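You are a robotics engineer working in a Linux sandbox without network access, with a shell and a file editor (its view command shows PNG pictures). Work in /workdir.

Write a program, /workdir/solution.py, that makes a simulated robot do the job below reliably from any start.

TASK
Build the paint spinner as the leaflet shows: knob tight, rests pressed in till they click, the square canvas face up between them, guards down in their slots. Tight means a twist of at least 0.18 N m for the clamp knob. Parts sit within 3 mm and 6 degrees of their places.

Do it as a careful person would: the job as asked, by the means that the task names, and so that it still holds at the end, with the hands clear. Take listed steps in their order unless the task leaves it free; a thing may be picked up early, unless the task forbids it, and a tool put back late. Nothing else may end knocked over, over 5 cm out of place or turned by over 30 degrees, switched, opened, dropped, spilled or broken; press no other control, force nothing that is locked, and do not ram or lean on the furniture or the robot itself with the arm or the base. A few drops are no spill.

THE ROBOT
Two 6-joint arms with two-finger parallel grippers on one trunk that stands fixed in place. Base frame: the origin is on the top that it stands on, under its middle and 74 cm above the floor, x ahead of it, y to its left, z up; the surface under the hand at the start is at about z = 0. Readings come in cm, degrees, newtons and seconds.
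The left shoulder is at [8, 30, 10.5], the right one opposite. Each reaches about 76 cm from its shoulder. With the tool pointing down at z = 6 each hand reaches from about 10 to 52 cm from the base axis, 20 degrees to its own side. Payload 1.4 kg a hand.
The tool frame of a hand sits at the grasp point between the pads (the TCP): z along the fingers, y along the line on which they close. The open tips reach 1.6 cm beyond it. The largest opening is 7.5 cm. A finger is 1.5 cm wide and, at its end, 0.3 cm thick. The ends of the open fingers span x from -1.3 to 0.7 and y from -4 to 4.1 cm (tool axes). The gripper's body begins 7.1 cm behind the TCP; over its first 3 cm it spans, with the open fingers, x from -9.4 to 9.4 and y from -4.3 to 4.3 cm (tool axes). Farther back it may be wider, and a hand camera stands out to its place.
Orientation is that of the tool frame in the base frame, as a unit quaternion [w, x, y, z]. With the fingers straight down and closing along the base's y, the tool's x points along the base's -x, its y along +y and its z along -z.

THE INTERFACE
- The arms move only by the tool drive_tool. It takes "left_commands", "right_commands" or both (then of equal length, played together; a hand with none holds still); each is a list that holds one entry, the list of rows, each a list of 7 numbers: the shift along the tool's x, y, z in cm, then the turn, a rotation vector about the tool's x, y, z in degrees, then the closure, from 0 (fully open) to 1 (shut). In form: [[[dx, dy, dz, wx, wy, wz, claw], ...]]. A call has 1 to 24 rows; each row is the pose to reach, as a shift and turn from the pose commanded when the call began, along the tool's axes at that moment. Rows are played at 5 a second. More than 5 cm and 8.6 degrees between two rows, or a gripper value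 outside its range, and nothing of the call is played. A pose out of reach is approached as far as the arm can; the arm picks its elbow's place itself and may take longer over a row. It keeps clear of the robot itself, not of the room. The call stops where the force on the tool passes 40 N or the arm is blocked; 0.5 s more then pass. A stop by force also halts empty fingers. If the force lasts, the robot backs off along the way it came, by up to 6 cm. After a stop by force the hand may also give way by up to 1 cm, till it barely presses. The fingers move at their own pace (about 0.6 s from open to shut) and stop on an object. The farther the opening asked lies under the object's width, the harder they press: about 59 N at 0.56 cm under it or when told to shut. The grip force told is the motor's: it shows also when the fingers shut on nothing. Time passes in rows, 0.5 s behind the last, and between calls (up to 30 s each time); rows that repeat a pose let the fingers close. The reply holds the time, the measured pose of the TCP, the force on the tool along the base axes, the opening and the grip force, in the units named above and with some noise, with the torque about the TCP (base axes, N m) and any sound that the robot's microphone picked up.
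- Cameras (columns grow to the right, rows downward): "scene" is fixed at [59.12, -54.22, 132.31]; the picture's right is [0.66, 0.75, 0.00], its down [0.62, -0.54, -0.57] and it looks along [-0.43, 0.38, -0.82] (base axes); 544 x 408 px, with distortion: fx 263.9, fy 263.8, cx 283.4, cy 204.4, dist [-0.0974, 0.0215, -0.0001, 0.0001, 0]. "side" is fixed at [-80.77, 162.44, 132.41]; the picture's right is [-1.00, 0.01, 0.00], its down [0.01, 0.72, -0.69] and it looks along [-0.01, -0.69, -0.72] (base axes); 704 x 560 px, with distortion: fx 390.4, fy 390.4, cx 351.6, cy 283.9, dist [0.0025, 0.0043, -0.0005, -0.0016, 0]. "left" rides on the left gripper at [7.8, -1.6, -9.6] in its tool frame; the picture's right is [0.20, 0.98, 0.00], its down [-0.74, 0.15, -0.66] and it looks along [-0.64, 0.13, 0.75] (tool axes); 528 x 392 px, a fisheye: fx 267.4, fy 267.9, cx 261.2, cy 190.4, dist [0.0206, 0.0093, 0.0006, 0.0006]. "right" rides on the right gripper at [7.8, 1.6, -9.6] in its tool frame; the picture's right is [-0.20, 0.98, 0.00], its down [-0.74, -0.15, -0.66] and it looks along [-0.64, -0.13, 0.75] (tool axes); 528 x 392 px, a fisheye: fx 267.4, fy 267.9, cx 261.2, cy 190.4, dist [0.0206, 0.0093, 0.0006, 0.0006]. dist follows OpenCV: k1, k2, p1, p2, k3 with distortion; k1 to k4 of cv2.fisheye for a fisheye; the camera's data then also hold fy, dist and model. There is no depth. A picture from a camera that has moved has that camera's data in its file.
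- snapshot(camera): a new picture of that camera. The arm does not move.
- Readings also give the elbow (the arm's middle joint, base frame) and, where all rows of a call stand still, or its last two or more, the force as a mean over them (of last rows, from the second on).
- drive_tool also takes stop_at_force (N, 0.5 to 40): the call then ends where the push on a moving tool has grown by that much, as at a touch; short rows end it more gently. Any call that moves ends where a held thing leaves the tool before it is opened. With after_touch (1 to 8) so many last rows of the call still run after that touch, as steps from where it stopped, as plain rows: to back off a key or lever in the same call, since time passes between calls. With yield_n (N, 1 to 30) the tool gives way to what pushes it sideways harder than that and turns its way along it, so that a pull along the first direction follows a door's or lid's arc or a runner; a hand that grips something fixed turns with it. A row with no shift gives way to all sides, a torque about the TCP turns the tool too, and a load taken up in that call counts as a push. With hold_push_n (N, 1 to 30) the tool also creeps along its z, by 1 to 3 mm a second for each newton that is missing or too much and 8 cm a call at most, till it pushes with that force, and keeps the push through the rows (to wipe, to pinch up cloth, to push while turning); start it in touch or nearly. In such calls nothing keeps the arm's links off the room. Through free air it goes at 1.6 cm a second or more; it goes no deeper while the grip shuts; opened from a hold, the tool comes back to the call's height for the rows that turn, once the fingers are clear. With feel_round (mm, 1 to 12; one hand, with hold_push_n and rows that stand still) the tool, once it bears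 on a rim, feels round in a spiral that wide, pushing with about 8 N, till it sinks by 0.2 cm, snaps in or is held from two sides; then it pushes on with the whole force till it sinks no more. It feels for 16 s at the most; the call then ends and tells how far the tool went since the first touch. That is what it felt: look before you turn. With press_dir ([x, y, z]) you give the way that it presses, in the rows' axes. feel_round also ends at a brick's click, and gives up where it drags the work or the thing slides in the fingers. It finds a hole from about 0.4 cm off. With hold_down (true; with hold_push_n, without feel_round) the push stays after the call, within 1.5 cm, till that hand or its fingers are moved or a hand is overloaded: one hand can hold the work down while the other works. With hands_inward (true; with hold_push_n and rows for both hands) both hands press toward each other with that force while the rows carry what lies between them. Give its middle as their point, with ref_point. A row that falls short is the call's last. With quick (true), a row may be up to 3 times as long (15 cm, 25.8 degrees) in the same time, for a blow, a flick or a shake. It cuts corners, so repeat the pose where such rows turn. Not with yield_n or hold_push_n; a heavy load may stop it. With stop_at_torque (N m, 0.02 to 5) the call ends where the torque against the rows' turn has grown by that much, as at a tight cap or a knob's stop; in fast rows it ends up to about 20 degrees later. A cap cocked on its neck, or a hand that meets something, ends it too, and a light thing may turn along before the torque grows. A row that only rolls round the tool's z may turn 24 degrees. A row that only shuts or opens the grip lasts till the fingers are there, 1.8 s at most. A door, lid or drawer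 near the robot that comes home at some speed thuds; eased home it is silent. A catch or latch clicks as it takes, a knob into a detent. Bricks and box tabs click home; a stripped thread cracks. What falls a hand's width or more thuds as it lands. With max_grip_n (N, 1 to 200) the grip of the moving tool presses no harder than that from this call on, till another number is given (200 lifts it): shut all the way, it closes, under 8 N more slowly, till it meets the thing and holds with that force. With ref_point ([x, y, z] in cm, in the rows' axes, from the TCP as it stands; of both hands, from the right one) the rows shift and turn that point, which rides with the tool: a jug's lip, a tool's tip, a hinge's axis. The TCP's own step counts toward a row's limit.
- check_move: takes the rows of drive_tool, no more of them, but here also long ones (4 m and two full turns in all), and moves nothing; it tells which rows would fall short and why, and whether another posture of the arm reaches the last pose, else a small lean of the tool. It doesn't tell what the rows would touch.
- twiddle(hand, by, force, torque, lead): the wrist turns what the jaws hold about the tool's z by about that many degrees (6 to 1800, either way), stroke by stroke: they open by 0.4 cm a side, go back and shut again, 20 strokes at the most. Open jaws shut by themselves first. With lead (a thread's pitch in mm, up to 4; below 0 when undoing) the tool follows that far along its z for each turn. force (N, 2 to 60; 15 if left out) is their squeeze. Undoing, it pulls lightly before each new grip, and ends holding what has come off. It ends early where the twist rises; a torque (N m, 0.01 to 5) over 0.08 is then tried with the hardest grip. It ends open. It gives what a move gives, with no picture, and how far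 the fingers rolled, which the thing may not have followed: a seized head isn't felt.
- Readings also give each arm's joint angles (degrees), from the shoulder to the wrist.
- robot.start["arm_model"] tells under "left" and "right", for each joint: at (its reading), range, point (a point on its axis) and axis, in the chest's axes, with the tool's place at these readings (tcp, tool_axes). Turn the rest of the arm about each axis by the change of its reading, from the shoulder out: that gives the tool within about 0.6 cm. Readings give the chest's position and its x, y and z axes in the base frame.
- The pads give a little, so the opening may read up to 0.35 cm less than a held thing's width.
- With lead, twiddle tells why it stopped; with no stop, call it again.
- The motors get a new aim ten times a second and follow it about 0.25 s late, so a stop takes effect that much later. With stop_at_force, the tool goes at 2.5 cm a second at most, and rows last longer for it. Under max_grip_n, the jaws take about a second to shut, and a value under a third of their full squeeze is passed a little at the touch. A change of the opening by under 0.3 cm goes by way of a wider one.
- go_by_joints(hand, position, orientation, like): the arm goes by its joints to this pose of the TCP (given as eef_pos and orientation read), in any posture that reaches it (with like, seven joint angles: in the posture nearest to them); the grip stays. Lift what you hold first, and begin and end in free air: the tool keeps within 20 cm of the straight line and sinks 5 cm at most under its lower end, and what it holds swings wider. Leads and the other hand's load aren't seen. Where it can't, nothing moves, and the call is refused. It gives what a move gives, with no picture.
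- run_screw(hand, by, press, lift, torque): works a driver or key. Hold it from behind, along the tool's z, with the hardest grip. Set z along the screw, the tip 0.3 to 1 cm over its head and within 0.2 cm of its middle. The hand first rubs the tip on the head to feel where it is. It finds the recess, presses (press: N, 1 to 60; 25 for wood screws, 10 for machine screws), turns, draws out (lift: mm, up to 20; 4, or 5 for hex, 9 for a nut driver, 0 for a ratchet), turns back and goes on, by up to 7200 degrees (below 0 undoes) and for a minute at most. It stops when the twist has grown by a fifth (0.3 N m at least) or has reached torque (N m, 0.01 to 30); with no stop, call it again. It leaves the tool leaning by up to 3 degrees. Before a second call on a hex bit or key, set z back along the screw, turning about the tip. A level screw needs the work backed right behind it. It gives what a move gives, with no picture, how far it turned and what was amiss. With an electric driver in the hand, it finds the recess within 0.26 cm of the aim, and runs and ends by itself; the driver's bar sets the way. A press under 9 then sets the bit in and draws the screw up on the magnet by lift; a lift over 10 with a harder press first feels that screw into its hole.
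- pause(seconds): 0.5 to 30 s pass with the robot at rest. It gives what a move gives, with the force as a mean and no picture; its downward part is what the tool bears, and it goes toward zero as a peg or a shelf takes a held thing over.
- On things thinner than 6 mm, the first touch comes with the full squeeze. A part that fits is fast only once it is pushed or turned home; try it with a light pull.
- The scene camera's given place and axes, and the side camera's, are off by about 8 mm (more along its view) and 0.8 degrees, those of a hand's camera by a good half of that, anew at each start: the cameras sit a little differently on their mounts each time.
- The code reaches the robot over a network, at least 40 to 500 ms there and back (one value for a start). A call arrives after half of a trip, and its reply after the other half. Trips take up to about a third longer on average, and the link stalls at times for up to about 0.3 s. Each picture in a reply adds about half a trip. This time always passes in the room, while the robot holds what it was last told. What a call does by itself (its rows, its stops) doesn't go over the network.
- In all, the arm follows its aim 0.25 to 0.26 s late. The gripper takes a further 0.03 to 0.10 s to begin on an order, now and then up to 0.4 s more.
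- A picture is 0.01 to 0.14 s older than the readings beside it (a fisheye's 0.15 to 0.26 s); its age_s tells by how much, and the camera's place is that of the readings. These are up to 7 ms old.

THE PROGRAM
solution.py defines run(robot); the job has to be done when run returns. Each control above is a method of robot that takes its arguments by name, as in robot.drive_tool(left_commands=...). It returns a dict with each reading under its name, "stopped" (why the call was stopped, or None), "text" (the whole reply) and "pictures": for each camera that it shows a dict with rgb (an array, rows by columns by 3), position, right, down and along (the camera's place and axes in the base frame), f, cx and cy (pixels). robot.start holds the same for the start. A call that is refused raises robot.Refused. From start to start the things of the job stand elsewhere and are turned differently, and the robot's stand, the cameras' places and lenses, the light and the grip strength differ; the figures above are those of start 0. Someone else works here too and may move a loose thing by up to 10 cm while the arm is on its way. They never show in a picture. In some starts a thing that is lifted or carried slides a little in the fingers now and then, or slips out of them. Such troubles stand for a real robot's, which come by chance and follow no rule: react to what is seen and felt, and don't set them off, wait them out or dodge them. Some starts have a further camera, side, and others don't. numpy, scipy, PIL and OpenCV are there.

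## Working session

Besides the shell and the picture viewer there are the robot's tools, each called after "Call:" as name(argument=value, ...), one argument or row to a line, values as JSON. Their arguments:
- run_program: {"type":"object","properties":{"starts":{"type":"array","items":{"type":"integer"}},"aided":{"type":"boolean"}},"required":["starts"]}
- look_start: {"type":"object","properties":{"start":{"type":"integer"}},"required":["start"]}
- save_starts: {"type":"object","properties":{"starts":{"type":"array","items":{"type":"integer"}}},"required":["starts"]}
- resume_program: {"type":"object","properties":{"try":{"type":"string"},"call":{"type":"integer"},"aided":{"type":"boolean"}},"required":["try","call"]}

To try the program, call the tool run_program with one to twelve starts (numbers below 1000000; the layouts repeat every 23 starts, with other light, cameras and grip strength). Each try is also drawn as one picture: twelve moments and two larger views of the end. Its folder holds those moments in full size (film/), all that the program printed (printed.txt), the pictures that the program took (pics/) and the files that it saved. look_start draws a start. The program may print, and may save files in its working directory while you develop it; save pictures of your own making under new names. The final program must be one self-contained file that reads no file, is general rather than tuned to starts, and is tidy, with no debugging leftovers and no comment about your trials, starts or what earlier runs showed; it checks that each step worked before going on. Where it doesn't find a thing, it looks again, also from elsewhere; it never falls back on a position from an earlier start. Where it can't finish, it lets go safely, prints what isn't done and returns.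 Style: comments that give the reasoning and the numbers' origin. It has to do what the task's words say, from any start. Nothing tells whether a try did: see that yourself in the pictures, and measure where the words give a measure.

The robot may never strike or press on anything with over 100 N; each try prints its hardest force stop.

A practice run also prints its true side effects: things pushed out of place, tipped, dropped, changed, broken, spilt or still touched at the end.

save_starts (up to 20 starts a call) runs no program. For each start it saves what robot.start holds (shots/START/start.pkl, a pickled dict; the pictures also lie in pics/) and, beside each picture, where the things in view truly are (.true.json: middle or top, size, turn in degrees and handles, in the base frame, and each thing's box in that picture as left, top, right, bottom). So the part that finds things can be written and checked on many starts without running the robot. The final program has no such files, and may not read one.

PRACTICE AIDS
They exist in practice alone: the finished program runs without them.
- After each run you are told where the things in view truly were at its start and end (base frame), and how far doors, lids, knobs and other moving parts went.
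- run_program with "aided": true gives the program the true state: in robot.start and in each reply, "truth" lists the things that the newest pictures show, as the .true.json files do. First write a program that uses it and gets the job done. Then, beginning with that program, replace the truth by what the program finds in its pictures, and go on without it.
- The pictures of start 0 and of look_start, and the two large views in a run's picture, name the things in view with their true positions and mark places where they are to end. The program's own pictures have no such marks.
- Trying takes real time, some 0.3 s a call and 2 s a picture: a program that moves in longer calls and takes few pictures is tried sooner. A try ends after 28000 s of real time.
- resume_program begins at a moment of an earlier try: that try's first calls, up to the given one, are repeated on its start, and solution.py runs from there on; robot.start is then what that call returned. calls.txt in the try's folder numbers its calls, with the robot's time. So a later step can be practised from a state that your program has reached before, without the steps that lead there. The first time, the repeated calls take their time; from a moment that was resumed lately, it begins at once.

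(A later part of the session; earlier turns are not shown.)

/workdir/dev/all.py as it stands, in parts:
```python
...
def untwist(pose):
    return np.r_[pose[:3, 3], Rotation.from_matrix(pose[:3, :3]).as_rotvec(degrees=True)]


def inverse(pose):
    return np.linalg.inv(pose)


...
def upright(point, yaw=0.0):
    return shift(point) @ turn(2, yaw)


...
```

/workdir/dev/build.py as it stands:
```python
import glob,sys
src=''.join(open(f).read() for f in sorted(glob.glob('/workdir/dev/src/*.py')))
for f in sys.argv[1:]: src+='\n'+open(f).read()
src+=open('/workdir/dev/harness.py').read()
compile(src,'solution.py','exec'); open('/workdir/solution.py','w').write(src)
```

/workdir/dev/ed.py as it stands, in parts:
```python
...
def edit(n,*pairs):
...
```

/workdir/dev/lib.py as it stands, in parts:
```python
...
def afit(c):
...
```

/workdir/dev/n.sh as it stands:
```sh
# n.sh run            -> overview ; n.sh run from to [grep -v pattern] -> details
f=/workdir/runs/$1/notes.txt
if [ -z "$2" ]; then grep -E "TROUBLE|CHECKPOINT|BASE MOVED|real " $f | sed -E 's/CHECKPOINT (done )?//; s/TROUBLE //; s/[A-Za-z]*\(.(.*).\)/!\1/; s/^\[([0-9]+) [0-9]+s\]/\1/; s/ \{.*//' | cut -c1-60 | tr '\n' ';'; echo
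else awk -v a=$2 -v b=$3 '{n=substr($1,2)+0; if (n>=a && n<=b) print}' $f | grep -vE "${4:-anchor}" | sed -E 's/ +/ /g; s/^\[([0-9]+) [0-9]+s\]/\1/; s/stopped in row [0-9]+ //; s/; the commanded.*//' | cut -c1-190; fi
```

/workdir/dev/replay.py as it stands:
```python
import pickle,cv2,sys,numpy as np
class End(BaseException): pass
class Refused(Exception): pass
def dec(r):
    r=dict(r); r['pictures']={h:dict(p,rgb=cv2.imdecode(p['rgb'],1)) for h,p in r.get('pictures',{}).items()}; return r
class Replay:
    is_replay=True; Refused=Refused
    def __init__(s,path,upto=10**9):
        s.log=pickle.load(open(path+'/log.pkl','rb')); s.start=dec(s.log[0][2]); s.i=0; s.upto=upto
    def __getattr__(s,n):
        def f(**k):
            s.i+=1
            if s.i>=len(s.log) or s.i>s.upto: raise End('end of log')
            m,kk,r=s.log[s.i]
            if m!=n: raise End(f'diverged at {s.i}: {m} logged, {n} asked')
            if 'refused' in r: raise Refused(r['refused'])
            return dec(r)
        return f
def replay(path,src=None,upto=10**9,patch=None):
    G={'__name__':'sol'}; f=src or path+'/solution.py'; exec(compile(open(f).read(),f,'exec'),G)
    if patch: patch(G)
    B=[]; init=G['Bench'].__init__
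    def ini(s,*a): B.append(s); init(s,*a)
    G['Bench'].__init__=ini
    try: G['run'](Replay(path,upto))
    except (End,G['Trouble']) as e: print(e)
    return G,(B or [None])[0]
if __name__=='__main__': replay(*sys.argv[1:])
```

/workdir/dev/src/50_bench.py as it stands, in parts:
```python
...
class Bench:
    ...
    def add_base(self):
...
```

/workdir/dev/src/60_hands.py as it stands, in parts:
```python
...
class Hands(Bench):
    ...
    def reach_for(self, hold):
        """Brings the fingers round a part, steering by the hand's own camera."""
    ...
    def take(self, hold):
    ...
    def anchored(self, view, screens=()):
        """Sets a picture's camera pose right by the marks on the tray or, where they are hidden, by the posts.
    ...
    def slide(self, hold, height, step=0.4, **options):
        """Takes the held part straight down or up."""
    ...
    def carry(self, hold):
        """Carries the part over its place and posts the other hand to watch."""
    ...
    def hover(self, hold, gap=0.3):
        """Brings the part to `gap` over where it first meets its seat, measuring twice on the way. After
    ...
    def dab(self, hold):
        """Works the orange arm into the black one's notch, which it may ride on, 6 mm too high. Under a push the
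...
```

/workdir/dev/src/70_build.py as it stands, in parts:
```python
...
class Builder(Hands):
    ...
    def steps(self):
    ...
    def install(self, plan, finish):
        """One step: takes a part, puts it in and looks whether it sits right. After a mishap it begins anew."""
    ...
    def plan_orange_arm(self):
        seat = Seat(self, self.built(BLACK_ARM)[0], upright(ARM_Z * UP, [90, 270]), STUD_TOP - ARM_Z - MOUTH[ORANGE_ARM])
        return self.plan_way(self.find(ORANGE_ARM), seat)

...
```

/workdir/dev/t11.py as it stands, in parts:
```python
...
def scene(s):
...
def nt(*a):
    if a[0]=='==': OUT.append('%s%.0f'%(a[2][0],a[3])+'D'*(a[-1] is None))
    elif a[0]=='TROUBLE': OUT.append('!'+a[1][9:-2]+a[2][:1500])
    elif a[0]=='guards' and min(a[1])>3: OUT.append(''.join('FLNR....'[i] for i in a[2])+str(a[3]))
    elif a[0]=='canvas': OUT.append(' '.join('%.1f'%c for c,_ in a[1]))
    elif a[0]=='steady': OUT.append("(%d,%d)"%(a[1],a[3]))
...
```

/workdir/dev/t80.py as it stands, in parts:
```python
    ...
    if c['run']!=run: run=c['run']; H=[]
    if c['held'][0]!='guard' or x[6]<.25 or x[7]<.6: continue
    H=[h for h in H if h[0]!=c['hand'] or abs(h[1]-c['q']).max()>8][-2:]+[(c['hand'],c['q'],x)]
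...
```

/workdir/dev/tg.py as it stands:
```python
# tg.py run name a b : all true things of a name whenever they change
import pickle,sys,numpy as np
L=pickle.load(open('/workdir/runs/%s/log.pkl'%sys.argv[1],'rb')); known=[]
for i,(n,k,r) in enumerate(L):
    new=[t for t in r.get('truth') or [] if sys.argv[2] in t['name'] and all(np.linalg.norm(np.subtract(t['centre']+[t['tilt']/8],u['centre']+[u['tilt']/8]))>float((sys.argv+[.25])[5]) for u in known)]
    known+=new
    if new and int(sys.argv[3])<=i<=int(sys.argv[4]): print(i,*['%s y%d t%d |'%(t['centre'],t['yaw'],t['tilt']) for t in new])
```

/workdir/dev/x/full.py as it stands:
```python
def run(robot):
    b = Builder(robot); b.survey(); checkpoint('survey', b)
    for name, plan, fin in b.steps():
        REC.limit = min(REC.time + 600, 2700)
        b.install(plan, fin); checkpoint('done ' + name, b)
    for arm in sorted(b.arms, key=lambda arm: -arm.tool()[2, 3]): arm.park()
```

```bash
cd /workdir/dev; sh n.sh 031_start203 738 785 'anchor|lag' | sed -E 's/ \| gua.*//' | cut -c1-150 | head -20; python3 tg.py 031_start203 "splash" 738 790 | cut -c1-150 | head -12; echo; sh n.sh 031_start188 792 830 'anchor|lag' | sed -E 's/ \| gua.*//' | cut -c1-150 | head -16; python3 tg.py 031_start188 "splash" 780 830 | cut -c1-150 | head -5
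```

```text
738 confirm guard 100 0.68 (0.09 -11.80 1.42 t0.3 y-0.2)
738 CHECKPOINT done guard 3
738 guards (4, 2, 1, 3) (0, 2, 1, 3) 1
738 == guard 101 left 2.87 [ 0.91 0. -0.41] [-3.48 0. 11.55] 2.6 (11.80 0.00 1.30 t0.0 y-90.0)
741 sight guard 0.38 [-0. 0.1 -0.11]
744 sight guard 0.46 [-0.12 0.07 0.07]
745 gripped 0.32 [-0.02 -0.04 0.1 0.16 -0. 0.11]
746 stopped: (left hand): the held thing left the tool
746 TROUBLE Lost('(left hand): the held thing left the tool
770 guard 0.93*
777 measure guard 136 0.58 [ 0.17 0.5 0.02 2.54 -0.07 0.3 ]
777 guards (2, 1, 3, 7) (2, 1, 3, 0) 1
777 == guard 136 left 5.45 [ 0.91 0. -0.41] [-3.48 0. 11.55] 2.6 (11.80 0.00 1.30 t0.0 y-90.0)
781 sight guard 0.37 [-0.03 -0.03 -0.11]
784 sight guard 0.42 [ 0. 0.03 -0.04]
785 gripped 0.32 [-0.02 -0.1 0.03 -0.01 -0.09 0.89]
746 [47.7, 10.6, 7.5] y9 t2 |
786 [47.4, 10.5, 13.5] y9 t3 |
787 [53.3, -1.9, 52.7] y-55 t51 |
788 [49.4, -12.4, 16.6] y-89 t1 |

792 confirm guard 102 0.53 (-0.16 -11.81 1.52 t1.3 y-0.3)
792 CHECKPOINT done guard 3
792 guards (4, 1, 2, 3) (0, 1, 2, 3) 1
792 == guard 100 left 4.57 [ 0.95 0. -0.31] [-3.44 0. 11.42] 2.6 (11.80 0.00 1.30 t0.0 y-90.0)
796 sight guard 0.26 [-0.39 0.51 -0.07]
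796 TROUBLE Lost('the guard is no longer where it was') 
816 guard 0.93*
823 measure guard 130 0.59 [ 0.61 -0.25 -0.02 0.25 0.33 0.01]
823 guards (1, 2, 3, 7) (1, 2, 3, 0) 1
823 == guard 130 left 7.07 [ 0.95 0. -0.31] [-3.44 0. 11.42] 2.6 (11.80 0.00 1.30 t0.0 y-90.0)
828 sight guard 0.47 [-0.18 0.26 -0.02]
780 [39.6, -21.3, 12.5] y-2 t1 |
783 [39.5, -21.3, 11.1] y-2 t0 |
786 [39.5, -21.2, 8.5] y-2 t0 |
787 [39.5, -21.3, 7.9] y-2 t0 |
```

```bash
cd /workdir/dev; cat > t82.py <<'E'
exec(open('/workdir/dev/lib.py').read())
A=pickle.load(open('afits.pkl','rb')); H=[]; B=None
for c in [c for c in A if c['run']=='031_start195' and c['held'][0]=='guard'][:26]:
    b,v,S=afit(c); true=b.base
    B=B if B is not None else b.base@upright([.4,-.3,0],2)
    b.base,b.base_as_seen=B,H; b.add_base(); note=lambda *a: a[0]=='BASE MOVED' and print(c['n'],*a)
    b.anchored(v,S); B,H=b.base,b.base_as_seen
print(untwist(inverse(true)@B))
E
python3 t82.py; cat t11.py | head -60; cat fake.py | head -40
```

```text
[ 0.4 -0.3  0.   0.   0.   2. ]
# whole job on a kinematic stand-in from true layouts: tests planning only. usage: t11.py part(0/1) [list]
import sys,json; sys.path.insert(0,'dev')
import lib
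from lib import *
class Fake:
    Refused=ZeroDivisionError
    def __init__(s,n):
        s.start=pickle.load(open(f'shots/{n}/start.pkl','rb')); s.r={k:v for k,v in s.start.items() if k!='pictures'}; s.r['text']='click'
        s.T={h:chain(h,Arm(s,h,{}).q)[-1] for h in SIDE}; s.minw={h:0 for h in SIDE}; s.strokes=0; s.calls=0
    def drive_tool(s,**k):
        s.r['stopped']=None; s.calls+=1
        for h in SIDE:
            if h+'_commands' in k:
                r=np.array(k[h+'_commands'][0][-1]); s.T[h]=s.T[h]@twist(r[:6]); q=joints_of(h,s.T[h]); g=-SIDE[h]
                s.r.update({h+'_joint angles':[g*q[0],q[1],0,q[2],q[3],90+g*q[4],g*q[5]],h+'_eef_pos':s.T[h][:3,3],h+'_grip_width':max(s.minw[h],7.5*(1-r[6]))}); s.r['time']+=len(k[h+'_commands'][0])/5+.8
                s.r[h+'_wrist_torque']=[0,0,.5*(s.strokes>3)]
        if 'stop_at_torque' in k:
            s.strokes+=1
            if s.strokes>3: s.r['stopped']='torque'
        return dict(s.r)
class B(Builder):
    first={SPACER:shift([18,-8,0]),BEARING:shift([18,-8,0])}
    def sight_loose(s,h,r): s.robot.minw[h.arm.hand]=h.width-.1; s.robot.r['time']+=.5
    def look_at_base(s,*a): s.robot.r['time']+=1.5; return []
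    def aim(s,*a): s.robot.r['time']+=1.5; return True
    def sight_cross(s,*a): pass
    def fit_built(s,t,p,*a): return p,1
    def look_again(s,*a): pass
    def find(s,k):
        if not s.loose(k): t=Thing(k,s.first[k],1); s.put(t,t.pose)
        t=min(s.loose(k),key=lambda t:tilt(t.pose))
        if "move" in t.tried and tilt(t.pose)<50: s.put(t,shift(s.ground_under(t.middle)*k.is_round*UP)@flattened(t.pose))
        0; s.first=dict(s.first); s.first[k]=t.pose; return t
    def grip_cross(s,arm,*a): s.robot.minw[arm.hand]=2.7; super().grip_cross(arm,*a)
    def free_helper(s):
        super().free_helper(); s.robot.minw={h:0 for h in SIDE}
    def feel(s,h,*a): return True
def scene(s):
    r=Fake(s); b=B(r); T={}
    for f in glob.glob(f'shots/{s}/**/*.true.json',recursive=True):
        J=json.load(open(f))
        for t in (J if isinstance(J,list) else [v for v in J.values() if isinstance(v,list)][0]):
            if t not in T.setdefault(t['name'],[]) and all(u['centre']!=t['centre'] for u in T[t['name']]): T[t['name']].append(t)
    t=T['spinner base'][0]; b.base=upright([*t['centre'][:2],0],t['yaw']+90); b.add_base(); b.set_wall(min(b.wall_y,b.base[1,3]-49))
    b.raise_hands()
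    del b.solids['unseen']; b.solids['leaflets']=Solid.spanning([0,b.wall_y+20,-1],[25,b.wall_y+66,32],shift([b.base[0,3]+15,0,0])@turn(1,25))
    b.solids["clutter"] = Solid.spanning([-200, -200, -50], [200, 200, 2.2])
    for k in KINDS:
        for t in T.get(TN.get(k.name,'spinner parts board'),[]):
            th=Thing(k,true_pose({'W':np.eye(4)},k,t),1); th.tilt=t['tilt']; b.put(th,th.pose)
            if t['tilt']>8 and k.is_round:
                y=TILT.get((s%23,k.name)); print(s,k.name,t) if y is None else b.put(th,upright(t['centre'],y)@turn(1,min(t['tilt'],180-t['tilt']))@shift(-k.middle))
    b.add_supports(); b.narrow_view={}
    for arm in b.arms:
        b.narrow_view[arm] = View(r.start["pictures"][arm.hand], arm, arm.q); b.narrow_view[arm].clear = b.narrow_view[arm].clear_of_hand(0.5)
    return b
OUT=[]; TILT={(9,'knob'):5,(13,'bearing'):-159,(1,'spacer'):179,(2,'knob'):0,(3,'bearing'):10,(8,'bearing'):-179,(13,'spacer'):15}
class REC: last_truth=[]
lib.REC=REC
def nt(*a):
# kinematic stand-in that only checks that the code runs: python3 dev/fake.py run call
import pickle,numpy as np,time,sys; sys.path.insert(0,'/workdir/dev')
from replay import dec
G={};exec(compile(open('solution.py').read().replace('raise Lost(','str('),'solution.py','exec'),G)
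L=pickle.load(open('runs/%s/log.pkl'%sys.argv[1],'rb'))
class F:
    is_replay=True; Refused=ValueError
    def __init__(s):
        s.start=dec(L[0][2]); s.r=[r for n,k,r in L if n=='drive_tool'][-1]; s.r['stopped']=None; s.r['text']+=' click'; s.T={}
        s.pics={h:dec(r)['pictures'][h] for n,k,r in L[-2:] for h in r['pictures']}; s.start['pictures']=s.pics; s.start.update({k:v for k,v in s.r.items() if k!='pictures'})
        s.M={}
        for h in G['SIDE']:
            a=G['Arm'](s,h,{}); s.T[h]=G['chain'](h,a.q)[-1]; s.M[h]=a.read_mount
    def drive_tool(s,**k):
        for h in G['SIDE']:
            if h+'_commands' in k:
                r=np.array(k[h+'_commands'][0][-1]); s.T[h]=s.T[h]@G['twist'](r[:6]); q=G['joints_of'](h,s.T[h]); g=-G['SIDE'][h]
                s.r.update({h+'_joint angles':[g*q[0],q[1],0,q[2],q[3],90+g*q[4],g*q[5]],h+'_eef_pos':s.T[h][:3,3],h+'_grip_width':7.5*(1-r[6])}); s.r['time']+=len(k[h+'_commands'][0])/5+.7
        return dict(s.r)
    def snapshot(s,camera):
        C=s.T[camera]@s.M[camera]; return {'pictures':{camera:dict(s.pics[camera],rgb=s.pics[camera]['rgb']*0,position=C[:3,3],right=C[:3,0],down=C[:3,1],along=C[:3,2])}}
def _f(s,k): return s.loose(k)[0]
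G['Bench'].find=_f
G['run'](F())
```

```bash
cd /workdir/dev; cat > t82.py <<'E'
exec(open('/workdir/dev/lib.py').read())
A=pickle.load(open('afits.pkl','rb'))
for s in sys.argv[1:]:
  H=[]; B=None; log=[]
  for c in [c for c in A if c['run']=='031_start'+s and c['held'][0]=='guard']:
    b,v,S=afit(c); true=b.base
    B=B if B is not None else b.base@upright([.4,-.3,0],2)
    b.base,b.base_as_seen=B,H; b.add_base()
    def note(*a):
        if a[0]=='BASE MOVED': log.append('MOVED%s'%a[1][[0,1,5]])
        elif a[0]=='anchor posts' and a[2]>.2: log.append('%d%s:%.2f/%.2f'%(c['n'],a[1][0],a[2],a[3]))
        elif a[0]=='anchor' and a[2]: log.append('m%d'%a[2])
    b.anchored(v,S); B,H=b.base,b.base_as_seen
    if 'MOVED' in ''.join(log): break
  print(s,*log,untwist(inverse(true)@B)[[0,1,5]])
E
python3 t82.py 195 194 193 & python3 t82.py 200 203 198; wait
```

```text
195 633r:0.23/0.89 634l:0.44/0.87 639r:0.21/0.89 640l:0.41/0.86 650l:0.32/0.81 671r:0.58/0.55 677r:0.51/0.57 683r:0.47/0.55 686r:0.45/0.55 693r:0.44/0.53 708r:0.27/0.92 714r:0.23/0.89 720r:0.21/0.88 752l:0.37/0.77 MOVED[-0.35  0.23 -2.  ] [ 0.04 -0.08  0.  ]
194 610l:0.26/0.77 611r:0.53/0.71 614l:0.22/0.52 615r:0.48/0.58 619l:0.21/0.56 620r:0.45/0.57 623r:0.39/0.67 630r:0.37/0.66 664r:0.57/0.70 MOVED[-0.5   0.47 -1.87] [-0.11  0.15  0.13]
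193 626l:0.25/0.77 627r:0.69/0.59 630l:0.24/0.73 631r:0.64/0.57 635l:0.22/0.37 636r:0.61/0.55 638l:0.21/0.43 639r:0.51/0.83 646r:0.49/0.84 691r:0.39/0.61 MOVED[-0.44  0.24 -1.67] [-0.04 -0.08  0.33]
200 691r:0.24/0.80 692l:0.66/0.70 694r:0.23/0.79 695l:0.61/0.56 701l:0.58/0.78 704l:0.52/0.77 711l:0.49/0.64 731r:0.61/0.66 737r:0.60/0.66 745r:0.42/0.57 748r:0.38/0.57 755r:0.32/0.60 775r:0.54/0.73 MOVED[-0.4   0.28 -2.05] [-0.01 -0.03 -0.05]
203 641l:0.21/0.78 653r:0.62/0.75 660r:0.61/0.75 675l:0.21/0.77 713l:0.51/0.82 718l:0.46/0.82 723l:0.43/0.79 726l:0.38/0.82 733l:0.36/0.84 738r:0.35/0.71 MOVED[-0.4   0.26 -1.83] [-0.01 -0.05  0.17]
198 627r:0.23/0.91 628l:0.61/0.83 630r:0.20/0.93 631l:0.56/0.83 636r:0.21/0.92 637l:0.58/0.79 641l:0.55/0.82 646l:0.51/0.65 649l:0.44/0.80 656l:0.40/0.83 677r:0.82/0.60 681r:0.77/0.59 687r:0.59/0.56 690r:0.49/0.52 697r:0.37/0.61 710r:0.26/0.85 MOVED[-0.56  0.1  -2.15] [-0.16 -0.22 -0.15]
```

```bash
cd /workdir/dev; sed -i 's/x\[7\]<.6: continue/x[7]<.5: continue/' t80.py; python3 t80.py | sed -n '/FILTER/,$p'; cat > /tmp/e.py <<'E'
from ed import edit
edit(60, '''            if tells_turn and score > 0.6:''', '''            if tells_turn:''')
E
PYTHONPATH=. python3 /tmp/e.py; sed -n 1,135p src/60_hands.py | sed -n '/^class Seat/,$p'
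```

```text
FILTER
[[0.07 0.08 0.08 0.08 0.1  0.11 0.12 0.13 0.14 0.14 0.14 0.17 0.19 0.2  0.25 0.28 0.29 0.33 0.35]
 [0.03 0.04 0.05 0.11 0.12 0.13 0.14 0.16 0.16 0.18 0.2  0.24 0.26 0.33 0.34 0.45 0.47 0.49 0.61]]
class Seat:
    """Where a part may end: `places` in the frame of the bench under its `carrier` (a built-in thing, or else
    the base), what speaks against each, and the `depth` that it slides down from where it first meets it."""

    def __init__(self, bench, carrier, places, depth, costs=0.0, is_final=True):
        self.bench, self.carrier, self.places, self.depth = bench, carrier, places.reshape(-1, 4, 4), depth
        self.costs, self.is_final = np.zeros(len(self.places)) + costs, is_final

    @property
    def frame(self):
        return flattened(self.carrier.pose) if self.carrier else self.bench.base


class Hold:
    """How a part is to be taken and where to, and then how it sits in the hand. `taking`, `holding` and
    `leaving` are the tool's poses relative to the part before the grip, in it and after it."""

    def __init__(self, arm, thing, source, grasp, opening, way_out, seat, spot, cost):
        self.arm, self.thing, self.kind, self.source = arm, thing, thing.kind, source
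        self.width, self.taking, self.holding, self.leaving = grasp
        self.opening, self.way_out, self.seat, self.spot, self.cost = opening, way_out, seat, spot, cost
        self.mouth, self.misses = MOUTH.get(self.kind, 0) * UP, -1
        self.square_up(self.taking)

    def square_up(self, tool):
        """Takes the tool's pose relative to the part. The pads centre the part and square it between them,
        so only its shift and turn along them count."""
        self.in_tool = inverse(self.holding @ twist(untwist(inverse(self.taking) @ tool) * [1, 0, 1, 0, 1, 0]))
        self.in_camera = inverse(self.arm.mount()) @ self.in_tool

    @property
    def pose(self):
        return self.arm.tool() @ self.in_tool

    @property
    def solid(self):
        return Solid(self.pose @ shift(self.kind.middle), self.kind.size / 2 + 0.1)

    @property
    def goal(self):
        """The part's pose when the fingers are to open. If it is tipped, its lowest edge is on the seat."""
        tipped = self.leaving @ inverse(self.holding)
        return self.seat.frame @ self.spot @ shift(np.abs(tipped[2, :2] * self.kind.size[:2]).max() / 2 * UP - tipped[2, 3] * UP) @ tipped

    @property
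    def height(self):
        return place(self.pose, self.mouth)[2] - place(self.goal, self.mouth)[2]

    def tool_at(self, height):
        return shift(height * UP) @ self.goal @ inverse(self.in_tool)


class Hands(Bench):
    """Takes parts up, carries them and brings them over their places."""

    def strain(self, arm, tools, opening, ignore=()):
        """What speaks against each series of tool poses: joints near their stops, things near the
        hand. At a series' first pose the fingertips may just touch the ground."""
```

```bash
cd /workdir; cp -r dev/src dev/src_032; python3 dev/build.py dev/x/full.py; cat > /tmp/t.py <<'E'
import sys; sys.argv=['x','9','[]']
exec(open('/workdir/dev/t11.py').read().split('def nt(')[0])
lib.note=lambda *a: a[0]=='dab' and print(*a)
b=scene(5)
for name,plan,fin in b.steps()[4:5]: b.install(plan,fin)
h=b.plan_orange_arm(); b.reach_for(h); b.take(h); b.carry(h); b.hover(h); b.slide(h,.6); print(h.height, b.dab(h), h.height)
E
python3 /tmp/t.py
```

```text
dab -1.3   
0.4982758042223452 True -0.38350683837515476
```

Call:
run_program(
  starts=[189,190,192,196,197,199,201,202,204,205,206,214],
  aided=true,
)

```text
start 189: the program ran to its end; ended at 1533 s after 785 calls; force stops 0; side effects: none; picture: runs/032_start189/film.png
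truly, at the start (base frame, cm): spinner base middle [38.4, 0.1, 3.8], turned -90.0 degrees; ball bearing middle [39.2, -38.2, 0.4], turned 53.0 degrees; ball bearing middle [31.5, -19.5, 1.6], turned 34.0 degrees; brass spacer middle [18.8, 9.6, 0.7], turned 170.0 degrees; spinner hub middle [14.9, -14.1, 3.1], turned -91.0 degrees; black spinner arm middle [14.0, 24.8, 0.6], turned -86.0 degrees; orange spinner arm middle [14.1, -3.5, 0.6], turned 32.0 degrees; square canvas middle [44.4, -21.5, 4.2], turned -85.0 degrees; splash guard middle [44.0, 32.8, 7.5], turned -1.0 degrees; splash guard middle [44.0, 28.8, 7.5], turned -1.0 degrees; splash guard middle [43.9, 24.8, 7.5], turned -1.0 degrees; splash guard middle [43.8, 20.8, 7.5], turned -1.0 degrees; clamp knob middle [37.5, -31.6, 2.2], turned -76.0 degrees; canvas rest middle [23.1, -24.0, 2.2], turned 90.0 degrees; canvas rest middle [28.9, -24.0, 2.2], turned 90.0 degrees; canvas rest middle [23.1, -29.8, 2.2], turned 90.0 degrees
truly, at the end (base frame, cm): spinner base middle [41.8, 4.3, 3.8], turned -90.0 degrees; spinner hub middle [41.7, 4.3, 6.0], turned -75.0 degrees; black spinner arm middle [41.7, 4.3, 7.1], turned -129.0 degrees; orange spinner arm middle [41.6, 4.3, 7.1], turned -38.0 degrees; square canvas middle [41.6, 4.4, 10.3], turned -39.0 degrees; splash guard middle [53.5, 4.3, 7.8], turned -90.0 degrees; splash guard middle [41.9, 16.0, 7.8], turned 0.0 degrees; splash guard middle [30.1, 4.2, 7.8], turned -90.0 degrees; splash guard middle [41.9, -7.4, 7.8], turned 0.0 degrees; canvas rest middle [37.2, -1.2, 8.8], turned -19.0 degrees; canvas rest middle [47.1, 0.0, 8.7], turned 7.0 degrees; canvas rest middle [36.2, 8.6, 8.7], turned -111.0 degrees; spinner parts board middle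 [29.8, -23.6, 0.6], turned -89.0 degrees; short frame rail middle [29.8, 47.1, 0.6], turned 0.0 degrees; long divider middle [34.3, 41.5, 0.5], turned 0.0 degrees; short frame rail middle [29.8, 52.5, 0.6], turned 0.0 degrees

start 190: the program ran to its end; ended at 1915 s after 836 calls; force stops 0; side effects: none; picture: runs/032_start190/film.png
truly, at the start (base frame, cm): spinner base middle [39.5, -3.9, 3.8], turned -92.0 degrees; ball bearing middle [16.8, -19.3, 0.4], turned 158.0 degrees; ball bearing middle [33.3, -44.9, 0.4], turned -82.0 degrees; spinner hub middle [36.1, -24.9, 4.3], turned -121.0 degrees; black spinner arm middle [12.3, 10.2, 0.6], turned -70.0 degrees; orange spinner arm middle [12.2, -8.4, 0.6], turned -175.0 degrees; square canvas middle [46.8, -28.5, 4.2], turned -90.0 degrees; splash guard middle [35.8, 26.8, 7.5], turned 0.0 degrees; splash guard middle [35.8, 22.5, 7.5], turned 0.0 degrees; splash guard middle [35.8, 18.8, 7.5], turned 0.0 degrees; splash guard middle [35.8, 14.8, 7.5], turned 0.0 degrees; clamp knob middle [35.8, -35.6, 2.2], turned -45.0 degrees; canvas rest middle [22.4, -28.4, 2.2], turned 87.0 degrees; canvas rest middle [28.2, -28.8, 2.2], turned 87.0 degrees; canvas rest middle [22.1, -34.2, 2.2], turned 87.0 degrees; canvas rest middle [27.9, -34.6, 2.2], turned 87.0 degrees
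truly, at the end (base frame, cm): spinner base middle [39.5, -3.9, 3.8], turned -92.0 degrees; ball bearing middle [39.6, -4.0, 5.1], turned 23.0 degrees; ball bearing middle [39.5, -4.0, 2.9], turned -38.0 degrees; spinner hub middle [39.5, -4.0, 6.0], turned 23.0 degrees; black spinner arm middle [39.5, -4.0, 7.1], turned -33.0 degrees; orange spinner arm middle [39.5, -4.0, 7.1], turned -125.0 degrees; square canvas middle [39.4, -4.0, 10.2], turned -35.0 degrees; splash guard middle [40.0, 7.8, 7.8], turned -2.0 degrees; splash guard middle [51.2, -4.3, 7.8], turned -92.0 degrees; splash guard middle [27.9, -3.7, 7.8], turned -92.0 degrees; splash guard middle [39.3, -15.7, 7.8], turned -2.0 degrees; clamp knob middle [39.5, -4.0, 8.6], turned 112.0 degrees; canvas rest middle [35.6, -9.7, 8.7], turned -100.0 degrees; canvas rest middle [45.3, -7.8, 8.6], turned -9.0 degrees; short frame rail middle [29.8, 42.1, 0.6], turned 0.0 degrees; spinner parts board middle [29.1, -28.4, 0.6], turned -93.0 degrees

start 192: the program ran to its end; ended at 1902 s after 841 calls; force stops 0; side effects: none; picture: runs/032_start192/film.png
truly, at the start (base frame, cm): spinner base middle [40.1, -9.7, 3.8], turned -92.0 degrees; ball bearing middle [19.0, -10.7, 1.2], turned -8.0 degrees; ball bearing middle [14.5, -16.3, 0.4], turned -83.0 degrees; brass spacer middle [32.7, -44.4, 0.7], turned 52.0 degrees; spinner hub middle [36.0, -27.8, 4.3], turned 26.0 degrees; black spinner arm middle [13.1, 1.1, 0.6], turned -92.0 degrees; orange spinner arm middle [20.9, -13.0, 0.6], turned -89.0 degrees; square canvas middle [46.9, -35.8, 4.2], turned -92.0 degrees; splash guard middle [38.8, 24.8, 7.5], turned 20.0 degrees; splash guard middle [40.3, 20.8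, 7.5], turned 20.0 degrees; splash guard middle [41.7, 17.0, 7.5], turned 20.0 degrees; splash guard middle [43.1, 13.3, 7.5], turned 20.0 degrees; clamp knob middle [35.3, -39.8, 2.2], turned 90.0 degrees; canvas rest middle [23.1, -34.0, 2.2], turned 90.0 degrees; canvas rest middle [28.9, -34.0, 2.2], turned 90.0 degrees; canvas rest middle [23.1, -39.8, 2.2], turned 90.0 degrees
truly, at the end (base frame, cm): spinner base middle [40.1, -9.7, 3.8], turned -92.0 degrees; ball bearing middle [40.2, -9.7, 5.1], turned -80.0 degrees; ball bearing middle [40.2, -9.7, 2.9], turned -94.0 degrees; black spinner arm middle [40.2, -9.8, 7.1], turned -32.0 degrees; orange spinner arm middle [40.2, -9.8, 7.1], turned -122.0 degrees; square canvas middle [40.2, -9.8, 10.3], turned -32.0 degrees; splash guard middle [28.4, -9.3, 7.8], turned -92.0 degrees; splash guard middle [40.5, 1.9, 7.8], turned -2.0 degrees; splash guard middle [51.8, -10.1, 7.8], turned 88.0 degrees; splash guard middle [39.7, -21.4, 7.8], turned -2.0 degrees; clamp knob middle [40.2, -9.8, 8.6], turned -166.0 degrees; canvas rest middle [36.6, -15.7, 8.7], turned -81.0 degrees; canvas rest middle [43.9, -3.9, 8.7], turned 100.0 degrees; canvas rest middle [34.3, -6.2, 8.7], turned -164.0 degrees; canvas rest middle [46.1, -13.6, 8.7], turned 47.0 degrees; spinner parts board middle [29.6, -33.7, 0.6], turned -89.0 degrees

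start 196: the program ran to its end; ended at 1887 s after 916 calls; force stops 0; side effects: none; picture: runs/032_start196/film.png
truly, at the start (base frame, cm): spinner base middle [39.7, 0.1, 3.8], turned -93.0 degrees; ball bearing middle [14.0, 10.4, 1.2], turned 26.0 degrees; ball bearing middle [6.4, -16.4, 0.4], turned 64.0 degrees; brass spacer middle [14.4, -10.5, 0.7], turned -176.0 degrees; spinner hub middle [29.3, -36.6, 3.1], turned 111.0 degrees; black spinner arm middle [53.5, 30.8, 0.6], turned -159.0 degrees; orange spinner arm middle [14.2, 8.6, 0.6], turned -163.0 degrees; square canvas middle [46.4, -23.8, 4.2], turned -87.0 degrees; splash guard middle [29.2, 31.7, 7.5], turned 2.0 degrees; splash guard middle [29.3, 27.2, 7.5], turned 2.0 degrees; splash guard middle [29.5, 23.5, 7.5], turned 2.0 degrees; splash guard middle [29.6, 19.4, 7.5], turned 3.0 degrees; clamp knob middle [35.3, -29.8, 2.2], turned 90.0 degrees; canvas rest middle [23.1, -24.0, 2.2], turned 90.0 degrees; canvas rest middle [28.9, -24.0, 2.2], turned 90.0 degrees; canvas rest middle [23.1, -29.8, 2.2], turned 90.0 degrees
truly, at the end (base frame, cm): spinner base middle [39.7, 0.1, 3.8], turned -93.0 degrees; spinner hub middle [39.7, 0.2, 6.0], turned 88.0 degrees; black spinner arm middle [39.7, 0.3, 7.1], turned 61.0 degrees; orange spinner arm middle [39.7, 0.3, 7.1], turned 153.0 degrees; square canvas middle [39.8, 0.4, 10.2], turned -28.0 degrees; splash guard middle [40.4, 11.9, 7.8], turned -3.0 degrees; splash guard middle [28.1, 0.9, 7.8], turned -94.0 degrees; splash guard middle [38.9, -11.5, 7.8], turned -4.0 degrees; splash guard middle [51.5, -0.7, 7.8], turned -93.0 degrees; canvas rest middle [36.3, -5.8, 8.7], turned -134.0 degrees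; canvas rest middle [45.9, -2.9, 8.7], turned -48.0 degrees; canvas rest middle [33.6, 3.5, 8.7], turned -45.0 degrees; short frame rail middle [29.8, 47.1, 0.6], turned 0.0 degrees; long divider middle [34.3, 41.5, 0.5], turned 0.0 degrees; spinner parts board middle [29.5, -23.6, 0.6], turned -89.0 degrees; short frame rail middle [29.8, 52.5, 0.6], turned 0.0 degrees

start 197: the program ran to its end; ended at 2186 s after 979 calls; force stops 0; side effects: none; picture: runs/032_start197/film.png
truly, at the start (base frame, cm): spinner base middle [39.5, -19.0, 3.8], turned -90.0 degrees; ball bearing middle [18.7, -18.8, 1.6], turned 62.0 degrees; ball bearing middle [16.5, -32.5, 1.2], turned -83.0 degrees; brass spacer middle [32.9, -36.6, 0.8], turned -73.0 degrees; spinner hub middle [24.4, -42.6, 4.3], turned 98.0 degrees; black spinner arm middle [13.0, -11.4, 0.6], turned 179.0 degrees; orange spinner arm middle [18.9, -24.4, 0.6], turned -95.0 degrees; square canvas middle [45.2, -44.7, 4.2], turned -71.0 degrees; splash guard middle [28.8, 11.4, 7.5], turned -8.0 degrees; splash guard middle [28.3, 7.4, 7.5], turned -8.0 degrees; splash guard middle [27.8, 3.5, 7.5], turned -8.0 degrees; splash guard middle [27.3, -0.5, 7.5], turned -8.0 degrees; clamp knob middle [33.4, -53.0, 2.2], turned 171.0 degrees; canvas rest middle [19.9, -49.1, 2.2], turned 106.0 degrees; canvas rest middle [25.5, -47.4, 2.2], turned 106.0 degrees; canvas rest middle [21.6, -54.6, 2.2], turned 106.0 degrees
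truly, at the end (base frame, cm): spinner base middle [39.5, -19.0, 3.8], turned -90.0 degrees; ball bearing middle [39.5, -19.0, 2.9], turned -2.0 degrees; ball bearing middle [39.5, -19.0, 5.1], turned 41.0 degrees; spinner hub middle [39.6, -19.0, 6.0], turned -32.0 degrees; black spinner arm middle [39.5, -19.0, 7.1], turned -24.0 degrees; orange spinner arm middle [39.5, -19.0, 7.1], turned 67.0 degrees; square canvas middle [39.5, -19.0, 10.3], turned -23.0 degrees; splash guard middle [51.1, -19.1, 7.8], turned -90.0 degrees; splash guard middle [27.8, -19.1, 7.8], turned -90.0 degrees; splash guard middle [39.6, -7.3, 7.8], turned 0.0 degrees; splash guard middle [39.6, -30.7, 7.8], turned 0.0 degrees; clamp knob middle [39.6, -19.0, 8.6], turned 39.0 degrees; canvas rest middle [33.2, -16.1, 8.7], turned -81.0 degrees; canvas rest middle [36.9, -25.4, 8.6], turned -2.0 degrees; canvas rest middle [45.9, -21.9, 8.6], turned 69.0 degrees; canvas rest middle [42.2, -12.6, 8.8], turned -38.0 degrees

start 199: the program ran to its end; ended at 1852 s after 820 calls; force stops 0; side effects: none; picture: runs/032_start199/film.png
truly, at the start (base frame, cm): spinner base middle [39.5, -9.0, 3.8], turned -90.0 degrees; ball bearing middle [48.1, -49.9, 0.4], turned 96.0 degrees; brass spacer middle [15.8, -14.9, 0.7], turned 55.0 degrees; spinner hub middle [23.0, -13.9, 4.3], turned -172.0 degrees; black spinner arm middle [10.1, -14.2, 0.6], turned -141.0 degrees; orange spinner arm middle [22.2, -13.0, 0.6], turned -90.0 degrees; square canvas middle [46.8, -33.5, 4.2], turned -90.0 degrees; splash guard middle [45.6, 20.9, 7.5], turned -16.0 degrees; splash guard middle [44.5, 17.1, 7.5], turned -16.0 degrees; splash guard middle [43.4, 13.2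, 7.5], turned -16.0 degrees; splash guard middle [42.3, 9.4, 7.5], turned -16.0 degrees; clamp knob middle [35.7, -39.8, 2.2], turned 86.0 degrees; canvas rest middle [24.0, -33.2, 2.2], turned 86.0 degrees; canvas rest middle [29.8, -33.6, 2.2], turned 86.0 degrees; canvas rest middle [23.6, -39.0, 2.2], turned 86.0 degrees; canvas rest middle [29.3, -39.4, 2.2], turned 86.0 degrees
truly, at the end (base frame, cm): spinner base middle [39.6, -9.1, 3.8], turned -90.0 degrees; spinner hub middle [39.6, -9.0, 6.0], turned -124.0 degrees; black spinner arm middle [39.6, -8.9, 7.1], turned -42.0 degrees; orange spinner arm middle [39.6, -8.9, 7.1], turned -133.0 degrees; square canvas middle [39.7, -9.1, 10.2], turned -43.0 degrees; splash guard middle [51.2, -9.0, 7.8], turned -90.0 degrees; splash guard middle [27.9, -9.2, 7.8], turned -90.0 degrees; splash guard middle [39.5, 2.5, 7.8], turned 0.0 degrees; splash guard middle [39.8, -20.8, 7.8], turned 1.0 degrees; clamp knob middle [39.6, -9.0, 8.6], turned 174.0 degrees; canvas rest middle [44.4, -3.9, 8.7], turned 86.0 degrees; canvas rest middle [34.9, -14.0, 8.7], turned -93.0 degrees; canvas rest middle [34.5, -4.2, 8.7], turned -169.0 degrees; canvas rest middle [44.8, -13.6, 8.7], turned 24.0 degrees; spinner parts board middle [30.4, -33.3, 0.6], turned -94.0 degrees; short frame rail middle [29.8, 37.1, 0.6], turned 0.0 degrees

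start 201: the program ran to its end; ended at 2004 s after 849 calls; force stops 0; side effects: none; picture: runs/032_start201/film.png
truly, at the start (base frame, cm): spinner base middle [39.5, -9.0, 3.8], turned -90.0 degrees; ball bearing middle [42.4, -24.8, 0.4], turned 26.0 degrees; ball bearing middle [36.9, -33.5, 1.6], turned 113.0 degrees; spinner hub middle [21.1, -9.4, 4.3], turned 110.0 degrees; black spinner arm middle [13.4, 8.8, 0.6], turned -179.0 degrees; orange spinner arm middle [21.4, -6.8, 0.6], turned -98.0 degrees; square canvas middle [46.8, -33.5, 4.2], turned -90.0 degrees; splash guard middle [44.7, 22.0, 7.5], turned 12.0 degrees; splash guard middle [45.5, 18.1, 7.5], turned 12.0 degrees; splash guard middle [46.3, 14.2, 7.5], turned 12.0 degrees; splash guard middle [47.1, 10.2, 7.5], turned 12.0 degrees; clamp knob middle [29.0, -44.8, 2.2], turned 67.0 degrees; canvas rest middle [20.1, -34.7, 2.2], turned 67.0 degrees; canvas rest middle [25.5, -37.0, 2.2], turned 67.0 degrees; canvas rest middle [17.8, -40.0, 2.2], turned 67.0 degrees; canvas rest middle [23.1, -42.3, 2.2], turned 67.0 degrees
truly, at the end (base frame, cm): spinner base middle [39.5, -9.0, 3.8], turned -90.0 degrees; spinner hub middle [39.4, -9.0, 6.0], turned 148.0 degrees; black spinner arm middle [39.4, -9.1, 7.1], turned -130.0 degrees; orange spinner arm middle [39.4, -9.1, 7.1], turned -38.0 degrees; square canvas middle [39.3, -9.1, 10.2], turned -37.0 degrees; splash guard middle [27.9, -9.1, 7.8], turned -90.0 degrees; splash guard middle [39.5, 2.7, 7.8], turned 0.0 degrees; splash guard middle [51.2, -9.1, 7.8], turned -90.0 degrees; splash guard middle [39.6, -20.7, 7.8], turned 0.0 degrees; clamp knob middle [39.4, -9.0, 8.6], turned 179.0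 degrees; canvas rest middle [43.8, -3.8, 8.7], turned 99.0 degrees; canvas rest middle [33.9, -4.8, 8.7], turned 163.0 degrees; canvas rest middle [44.9, -13.4, 8.7], turned 11.0 degrees; canvas rest middle [35.0, -14.4, 8.7], turned -79.0 degrees; spinner parts board middle [25.9, -37.0, 0.6], turned -114.0 degrees; short frame rail middle [29.8, 37.1, 0.6], turned 0.0 degrees

start 202: the program ran to its end; ended at 1948 s after 862 calls; force stops 0; side effects: none; picture: runs/032_start202/film.png
truly, at the start (base frame, cm): spinner base middle [39.5, -14.0, 3.8], turned -90.0 degrees; ball bearing middle [21.4, -22.6, 1.6], turned -175.0 degrees; brass spacer middle [38.3, -50.1, 0.7], turned 59.0 degrees; spinner hub middle [18.9, -16.2, 3.1], turned 13.0 degrees; black spinner arm middle [19.5, 9.4, 0.6], turned 90.0 degrees; orange spinner arm middle [22.2, -17.9, 0.6], turned -92.0 degrees; square canvas middle [41.1, -36.6, 4.2], turned -90.0 degrees; splash guard middle [37.3, 19.7, 7.5], turned 11.0 degrees; splash guard middle [38.1, 15.7, 7.5], turned 11.0 degrees; splash guard middle [38.9, 11.8, 7.5], turned 11.0 degrees; splash guard middle [39.6, 7.9, 7.5], turned 11.0 degrees; clamp knob middle [37.0, -44.5, 1.0], turned -2.0 degrees; canvas rest middle [16.2, -39.5, 2.2], turned 85.0 degrees; canvas rest middle [22.0, -39.9, 2.2], turned 85.0 degrees; canvas rest middle [15.7, -45.2, 2.2], turned 85.0 degrees; canvas rest middle [21.5, -45.7, 2.2], turned 85.0 degrees
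truly, at the end (base frame, cm): spinner base middle [39.5, -14.0, 3.8], turned -90.0 degrees; ball bearing middle [39.5, -14.0, 5.1], turned -107.0 degrees; black spinner arm middle [39.3, -14.0, 7.1], turned -130.0 degrees; orange spinner arm middle [39.3, -14.0, 7.1], turned 142.0 degrees; square canvas middle [39.3, -13.9, 10.2], turned -37.0 degrees; splash guard middle [27.9, -13.9, 7.8], turned -90.0 degrees; splash guard middle [51.2, -13.9, 7.8], turned -90.0 degrees; splash guard middle [39.4, -2.3, 7.8], turned 0.0 degrees; splash guard middle [39.6, -25.7, 7.8], turned 0.0 degrees; canvas rest middle [33.9, -9.7, 8.7], turned -119.0 degrees; canvas rest middle [34.9, -19.3, 8.7], turned -71.0 degrees; canvas rest middle [43.8, -8.7, 8.7], turned -72.0 degrees; canvas rest middle [44.8, -18.3, 8.7], turned 42.0 degrees; spinner parts board middle [22.6, -39.7, 0.6], turned -94.0 degrees; short frame rail middle [29.8, 37.5, 0.6], turned 0.0 degrees; short frame rail middle [29.8, 32.1, 0.6], turned 0.0 degrees

start 204: the program ran to its end; ended at 1649 s after 805 calls; force stops 0; side effects: none; picture: runs/032_start204/film.png
truly, at the start (base frame, cm): spinner base middle [39.0, -8.8, 3.8], turned -89.0 degrees; ball bearing middle [19.4, -46.8, 0.4], turned 70.0 degrees; ball bearing middle [20.3, 3.9, 1.6], turned -180.0 degrees; brass spacer middle [41.9, -25.6, 0.7], turned 137.0 degrees; spinner hub middle [22.0, -16.2, 4.3], turned 99.0 degrees; black spinner arm middle [17.7, 10.2, 0.6], turned -59.0 degrees; orange spinner arm middle [21.5, -13.4, 0.6], turned -83.0 degrees; square canvas middle [43.9, -37.2, 4.2], turned -94.0 degrees; splash guard middle [48.1, 22.8, 7.5], turned -8.0 degrees; splash guard middle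 [47.5, 18.8, 7.5], turned -8.0 degrees; splash guard middle [47.0, 14.8, 7.5], turned -8.0 degrees; splash guard middle [46.4, 10.9, 7.5], turned -8.0 degrees; clamp knob middle [31.5, -38.5, 2.2], turned 91.0 degrees; canvas rest middle [20.5, -32.8, 2.2], turned 86.0 degrees; canvas rest middle [26.3, -33.2, 2.2], turned 86.0 degrees; canvas rest middle [20.2, -38.6, 2.2], turned 86.0 degrees
truly, at the end (base frame, cm): spinner base middle [39.0, -8.9, 3.8], turned -89.0 degrees; spinner hub middle [39.1, -8.8, 6.0], turned 161.0 degrees; black spinner arm middle [39.2, -8.8, 7.1], turned -117.0 degrees; orange spinner arm middle [39.2, -8.8, 7.1], turned -27.0 degrees; square canvas middle [39.3, -8.7, 10.2], turned -27.0 degrees; splash guard middle [38.7, 2.8, 7.8], turned 1.0 degrees; splash guard middle [27.3, -9.1, 7.8], turned -88.0 degrees; splash guard middle [50.8, -8.5, 7.8], turned -89.0 degrees; splash guard middle [39.4, -20.6, 7.8], turned 1.0 degrees; clamp knob middle [39.1, -8.8, 8.6], turned -159.0 degrees; canvas rest middle [33.0, -5.6, 8.7], turned -122.0 degrees; canvas rest middle [42.4, -2.6, 8.7], turned 103.0 degrees; canvas rest middle [36.0, -15.0, 8.7], turned -44.0 degrees; canvas rest middle [45.4, -12.0, 8.7], turned 46.0 degrees; spinner parts board middle [26.9, -32.9, 0.6], turned -94.0 degrees; short frame rail middle [29.8, 37.1, 0.6], turned 0.0 degrees

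start 205: the program ran to its end; ended at 1875 s after 843 calls; force stops 0; side effects: none; picture: runs/032_start205/film.png
truly, at the start (base frame, cm): spinner base middle [39.7, -19.1, 3.8], turned -89.0 degrees; ball bearing middle [18.5, 3.8, 0.4], turned -61.0 degrees; ball bearing middle [4.0, -51.6, 0.4], turned 171.0 degrees; brass spacer middle [18.7, -23.8, 0.7], turned 87.0 degrees; spinner hub middle [26.7, -59.6, 3.1], turned 0.0 degrees; black spinner arm middle [23.6, 3.6, 0.6], turned 89.0 degrees; orange spinner arm middle [18.7, -11.3, 0.6], turned 86.0 degrees; square canvas middle [46.6, -44.3, 4.2], turned -89.0 degrees; splash guard middle [37.7, 12.9, 7.5], turned 2.0 degrees; splash guard middle [37.8, 8.9, 7.5], turned 2.0 degrees; splash guard middle [38.0, 4.9, 7.5], turned 2.0 degrees; splash guard middle [38.1, 0.9, 7.5], turned 2.0 degrees; clamp knob middle [36.4, -52.2, 2.2], turned 80.0 degrees; canvas rest middle [25.5, -44.3, 2.2], turned 80.0 degrees; canvas rest middle [31.2, -45.3, 2.2], turned 80.0 degrees; canvas rest middle [24.4, -50.0, 2.2], turned 80.0 degrees
truly, at the end (base frame, cm): spinner base middle [39.7, -19.1, 3.8], turned -89.0 degrees; ball bearing middle [39.7, -19.1, 2.9], turned -124.0 degrees; spinner hub middle [39.6, -19.2, 6.0], turned 127.0 degrees; black spinner arm middle [39.7, -19.1, 7.1], turned -124.0 degrees; orange spinner arm middle [39.7, -19.1, 7.1], turned 148.0 degrees; square canvas middle [39.6, -19.1, 10.2], turned -32.0 degrees; splash guard middle [28.1, -19.3, 7.8], turned -89.0 degrees; splash guard middle [38.9, 8.7, 6.9], turned 2.0 degrees; splash guard middle [39.6, -7.4, 7.8], turned 1.0 degrees; splash guard middle [40.0, -30.8, 7.8], turned 1.0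 degrees; clamp knob middle [39.6, -19.2, 8.6], turned -138.0 degrees; canvas rest middle [35.9, -24.9, 8.7], turned -56.0 degrees; canvas rest middle [43.6, -13.4, 8.7], turned 120.0 degrees; canvas rest middle [45.6, -22.8, 8.7], turned 46.0 degrees; canvas rest middle [33.9, -15.4, 8.7], turned -151.0 degrees; guard stand middle [37.9, 6.8, 2.0], turned -88.0 degrees
<run_path>.Trouble: no hand can bring a guard to a free slot

start 206: the program ran to its end; ended at 1729 s after 832 calls; force stops 0; side effects: none; picture: runs/032_start206/film.png
truly, at the start (base frame, cm): spinner base middle [38.0, -8.7, 3.8], turned -90.0 degrees; ball bearing middle [27.0, -47.3, 0.4], turned 120.0 degrees; ball bearing middle [21.6, -6.3, 0.4], turned -18.0 degrees; brass spacer middle [14.1, -6.9, 0.7], turned 46.0 degrees; spinner hub middle [16.0, -17.3, 3.1], turned 114.0 degrees; black spinner arm middle [20.9, 6.0, 0.6], turned -94.0 degrees; orange spinner arm middle [11.8, 4.8, 0.6], turned -107.0 degrees; square canvas middle [40.8, -32.1, 4.2], turned -79.0 degrees; splash guard middle [40.5, 22.4, 7.5], turned -25.0 degrees; splash guard middle [38.8, 18.5, 7.5], turned -25.0 degrees; splash guard middle [37.1, 15.2, 7.5], turned -25.0 degrees; splash guard middle [35.4, 11.6, 7.5], turned -25.0 degrees; clamp knob middle [39.3, -40.7, 1.0], turned 110.0 degrees; canvas rest middle [18.9, -34.3, 2.2], turned 97.0 degrees; canvas rest middle [24.7, -33.6, 2.2], turned 97.0 degrees; canvas rest middle [19.6, -40.1, 2.2], turned 97.0 degrees
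truly, at the end (base frame, cm): spinner base middle [38.0, -8.7, 3.8], turned -90.0 degrees; spinner hub middle [38.1, -8.7, 6.0], turned 42.0 degrees; black spinner arm middle [38.1, -8.7, 7.1], turned 160.0 degrees; orange spinner arm middle [38.1, -8.7, 7.1], turned -112.0 degrees; square canvas middle [38.0, -8.7, 10.3], turned -21.0 degrees; splash guard middle [26.4, -8.8, 7.8], turned -90.0 degrees; splash guard middle [37.9, 3.0, 7.8], turned 0.0 degrees; splash guard middle [38.0, -20.4, 7.8], turned -180.0 degrees; splash guard middle [49.7, -8.8, 7.8], turned -90.0 degrees; canvas rest middle [44.6, -11.2, 8.7], turned 29.0 degrees; canvas rest middle [35.5, -15.1, 8.7], turned -21.0 degrees; canvas rest middle [40.7, -2.3, 8.8], turned 132.0 degrees; canvas rest middle [31.6, -6.3, 8.7], turned -137.0 degrees; short frame rail middle [29.8, 37.1, 0.6], turned 0.0 degrees; short frame rail middle [29.8, 42.5, 0.6], turned 0.0 degrees; spinner parts board middle [25.3, -33.4, 0.6], turned -82.0 degrees

start 214: the program ran to its end; ended at 1837 s after 745 calls; force stops 0; side effects: none; picture: runs/032_start214/film.png
truly, at the start (base frame, cm): spinner base middle [39.6, -20.1, 3.8], turned -87.0 degrees; ball bearing middle [20.0, -15.6, 0.4], turned 5.0 degrees; ball bearing middle [22.0, -8.0, 0.4], turned -118.0 degrees; brass spacer middle [28.2, -41.2, 1.9], turned -172.0 degrees; spinner hub middle [12.5, -42.0, 3.1], turned 99.0 degrees; black spinner arm middle [22.2, 7.3, 0.6], turned 62.0 degrees; orange spinner arm middle [10.9, -12.7, 0.6], turned -118.0 degrees; square canvas middle [45.4, -48.7, 4.2], turned -103.0 degrees; splash guard middle [44.3, 14.6, 7.5], turned 1.0 degrees; splash guard middle [44.4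, 10.6, 7.5], turned 1.0 degrees; splash guard middle [44.5, 6.6, 7.5], turned 1.0 degrees; splash guard middle [44.5, 2.6, 7.5], turned 1.0 degrees; clamp knob middle [33.6, -53.8, 2.2], turned 79.0 degrees; canvas rest middle [22.7, -45.8, 2.2], turned 79.0 degrees; canvas rest middle [28.4, -46.9, 2.2], turned 79.0 degrees; canvas rest middle [21.6, -51.5, 2.2], turned 79.0 degrees
truly, at the end (base frame, cm): spinner base middle [39.6, -20.1, 3.8], turned -87.0 degrees; black spinner arm middle [39.6, -20.2, 7.1], turned -121.0 degrees; orange spinner arm middle [39.6, -20.2, 7.1], turned 150.0 degrees; square canvas middle [39.4, -20.3, 10.2], turned -29.0 degrees; splash guard middle [27.9, -20.7, 7.8], turned -87.0 degrees; splash guard middle [51.2, -19.6, 7.8], turned -87.0 degrees; splash guard middle [39.0, -8.4, 7.8], turned 2.0 degrees; splash guard middle [40.2, -31.8, 7.8], turned 3.0 degrees; clamp knob middle [39.6, -20.2, 8.6], turned 18.0 degrees; canvas rest middle [33.6, -16.8, 8.7], turned -132.0 degrees; canvas rest middle [43.2, -14.3, 8.7], turned 135.0 degrees; canvas rest middle [45.6, -23.7, 8.7], turned 64.0 degrees; canvas rest middle [36.0, -26.2, 8.7], turned -61.0 degrees; short frame rail middle [29.8, 32.5, 0.6], turned 0.0 degrees; short frame rail middle [29.8, 27.1, 0.6], turned 0.0 degrees; spinner parts board middle [29.0, -46.7, 0.6], turned -101.0 degrees
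```

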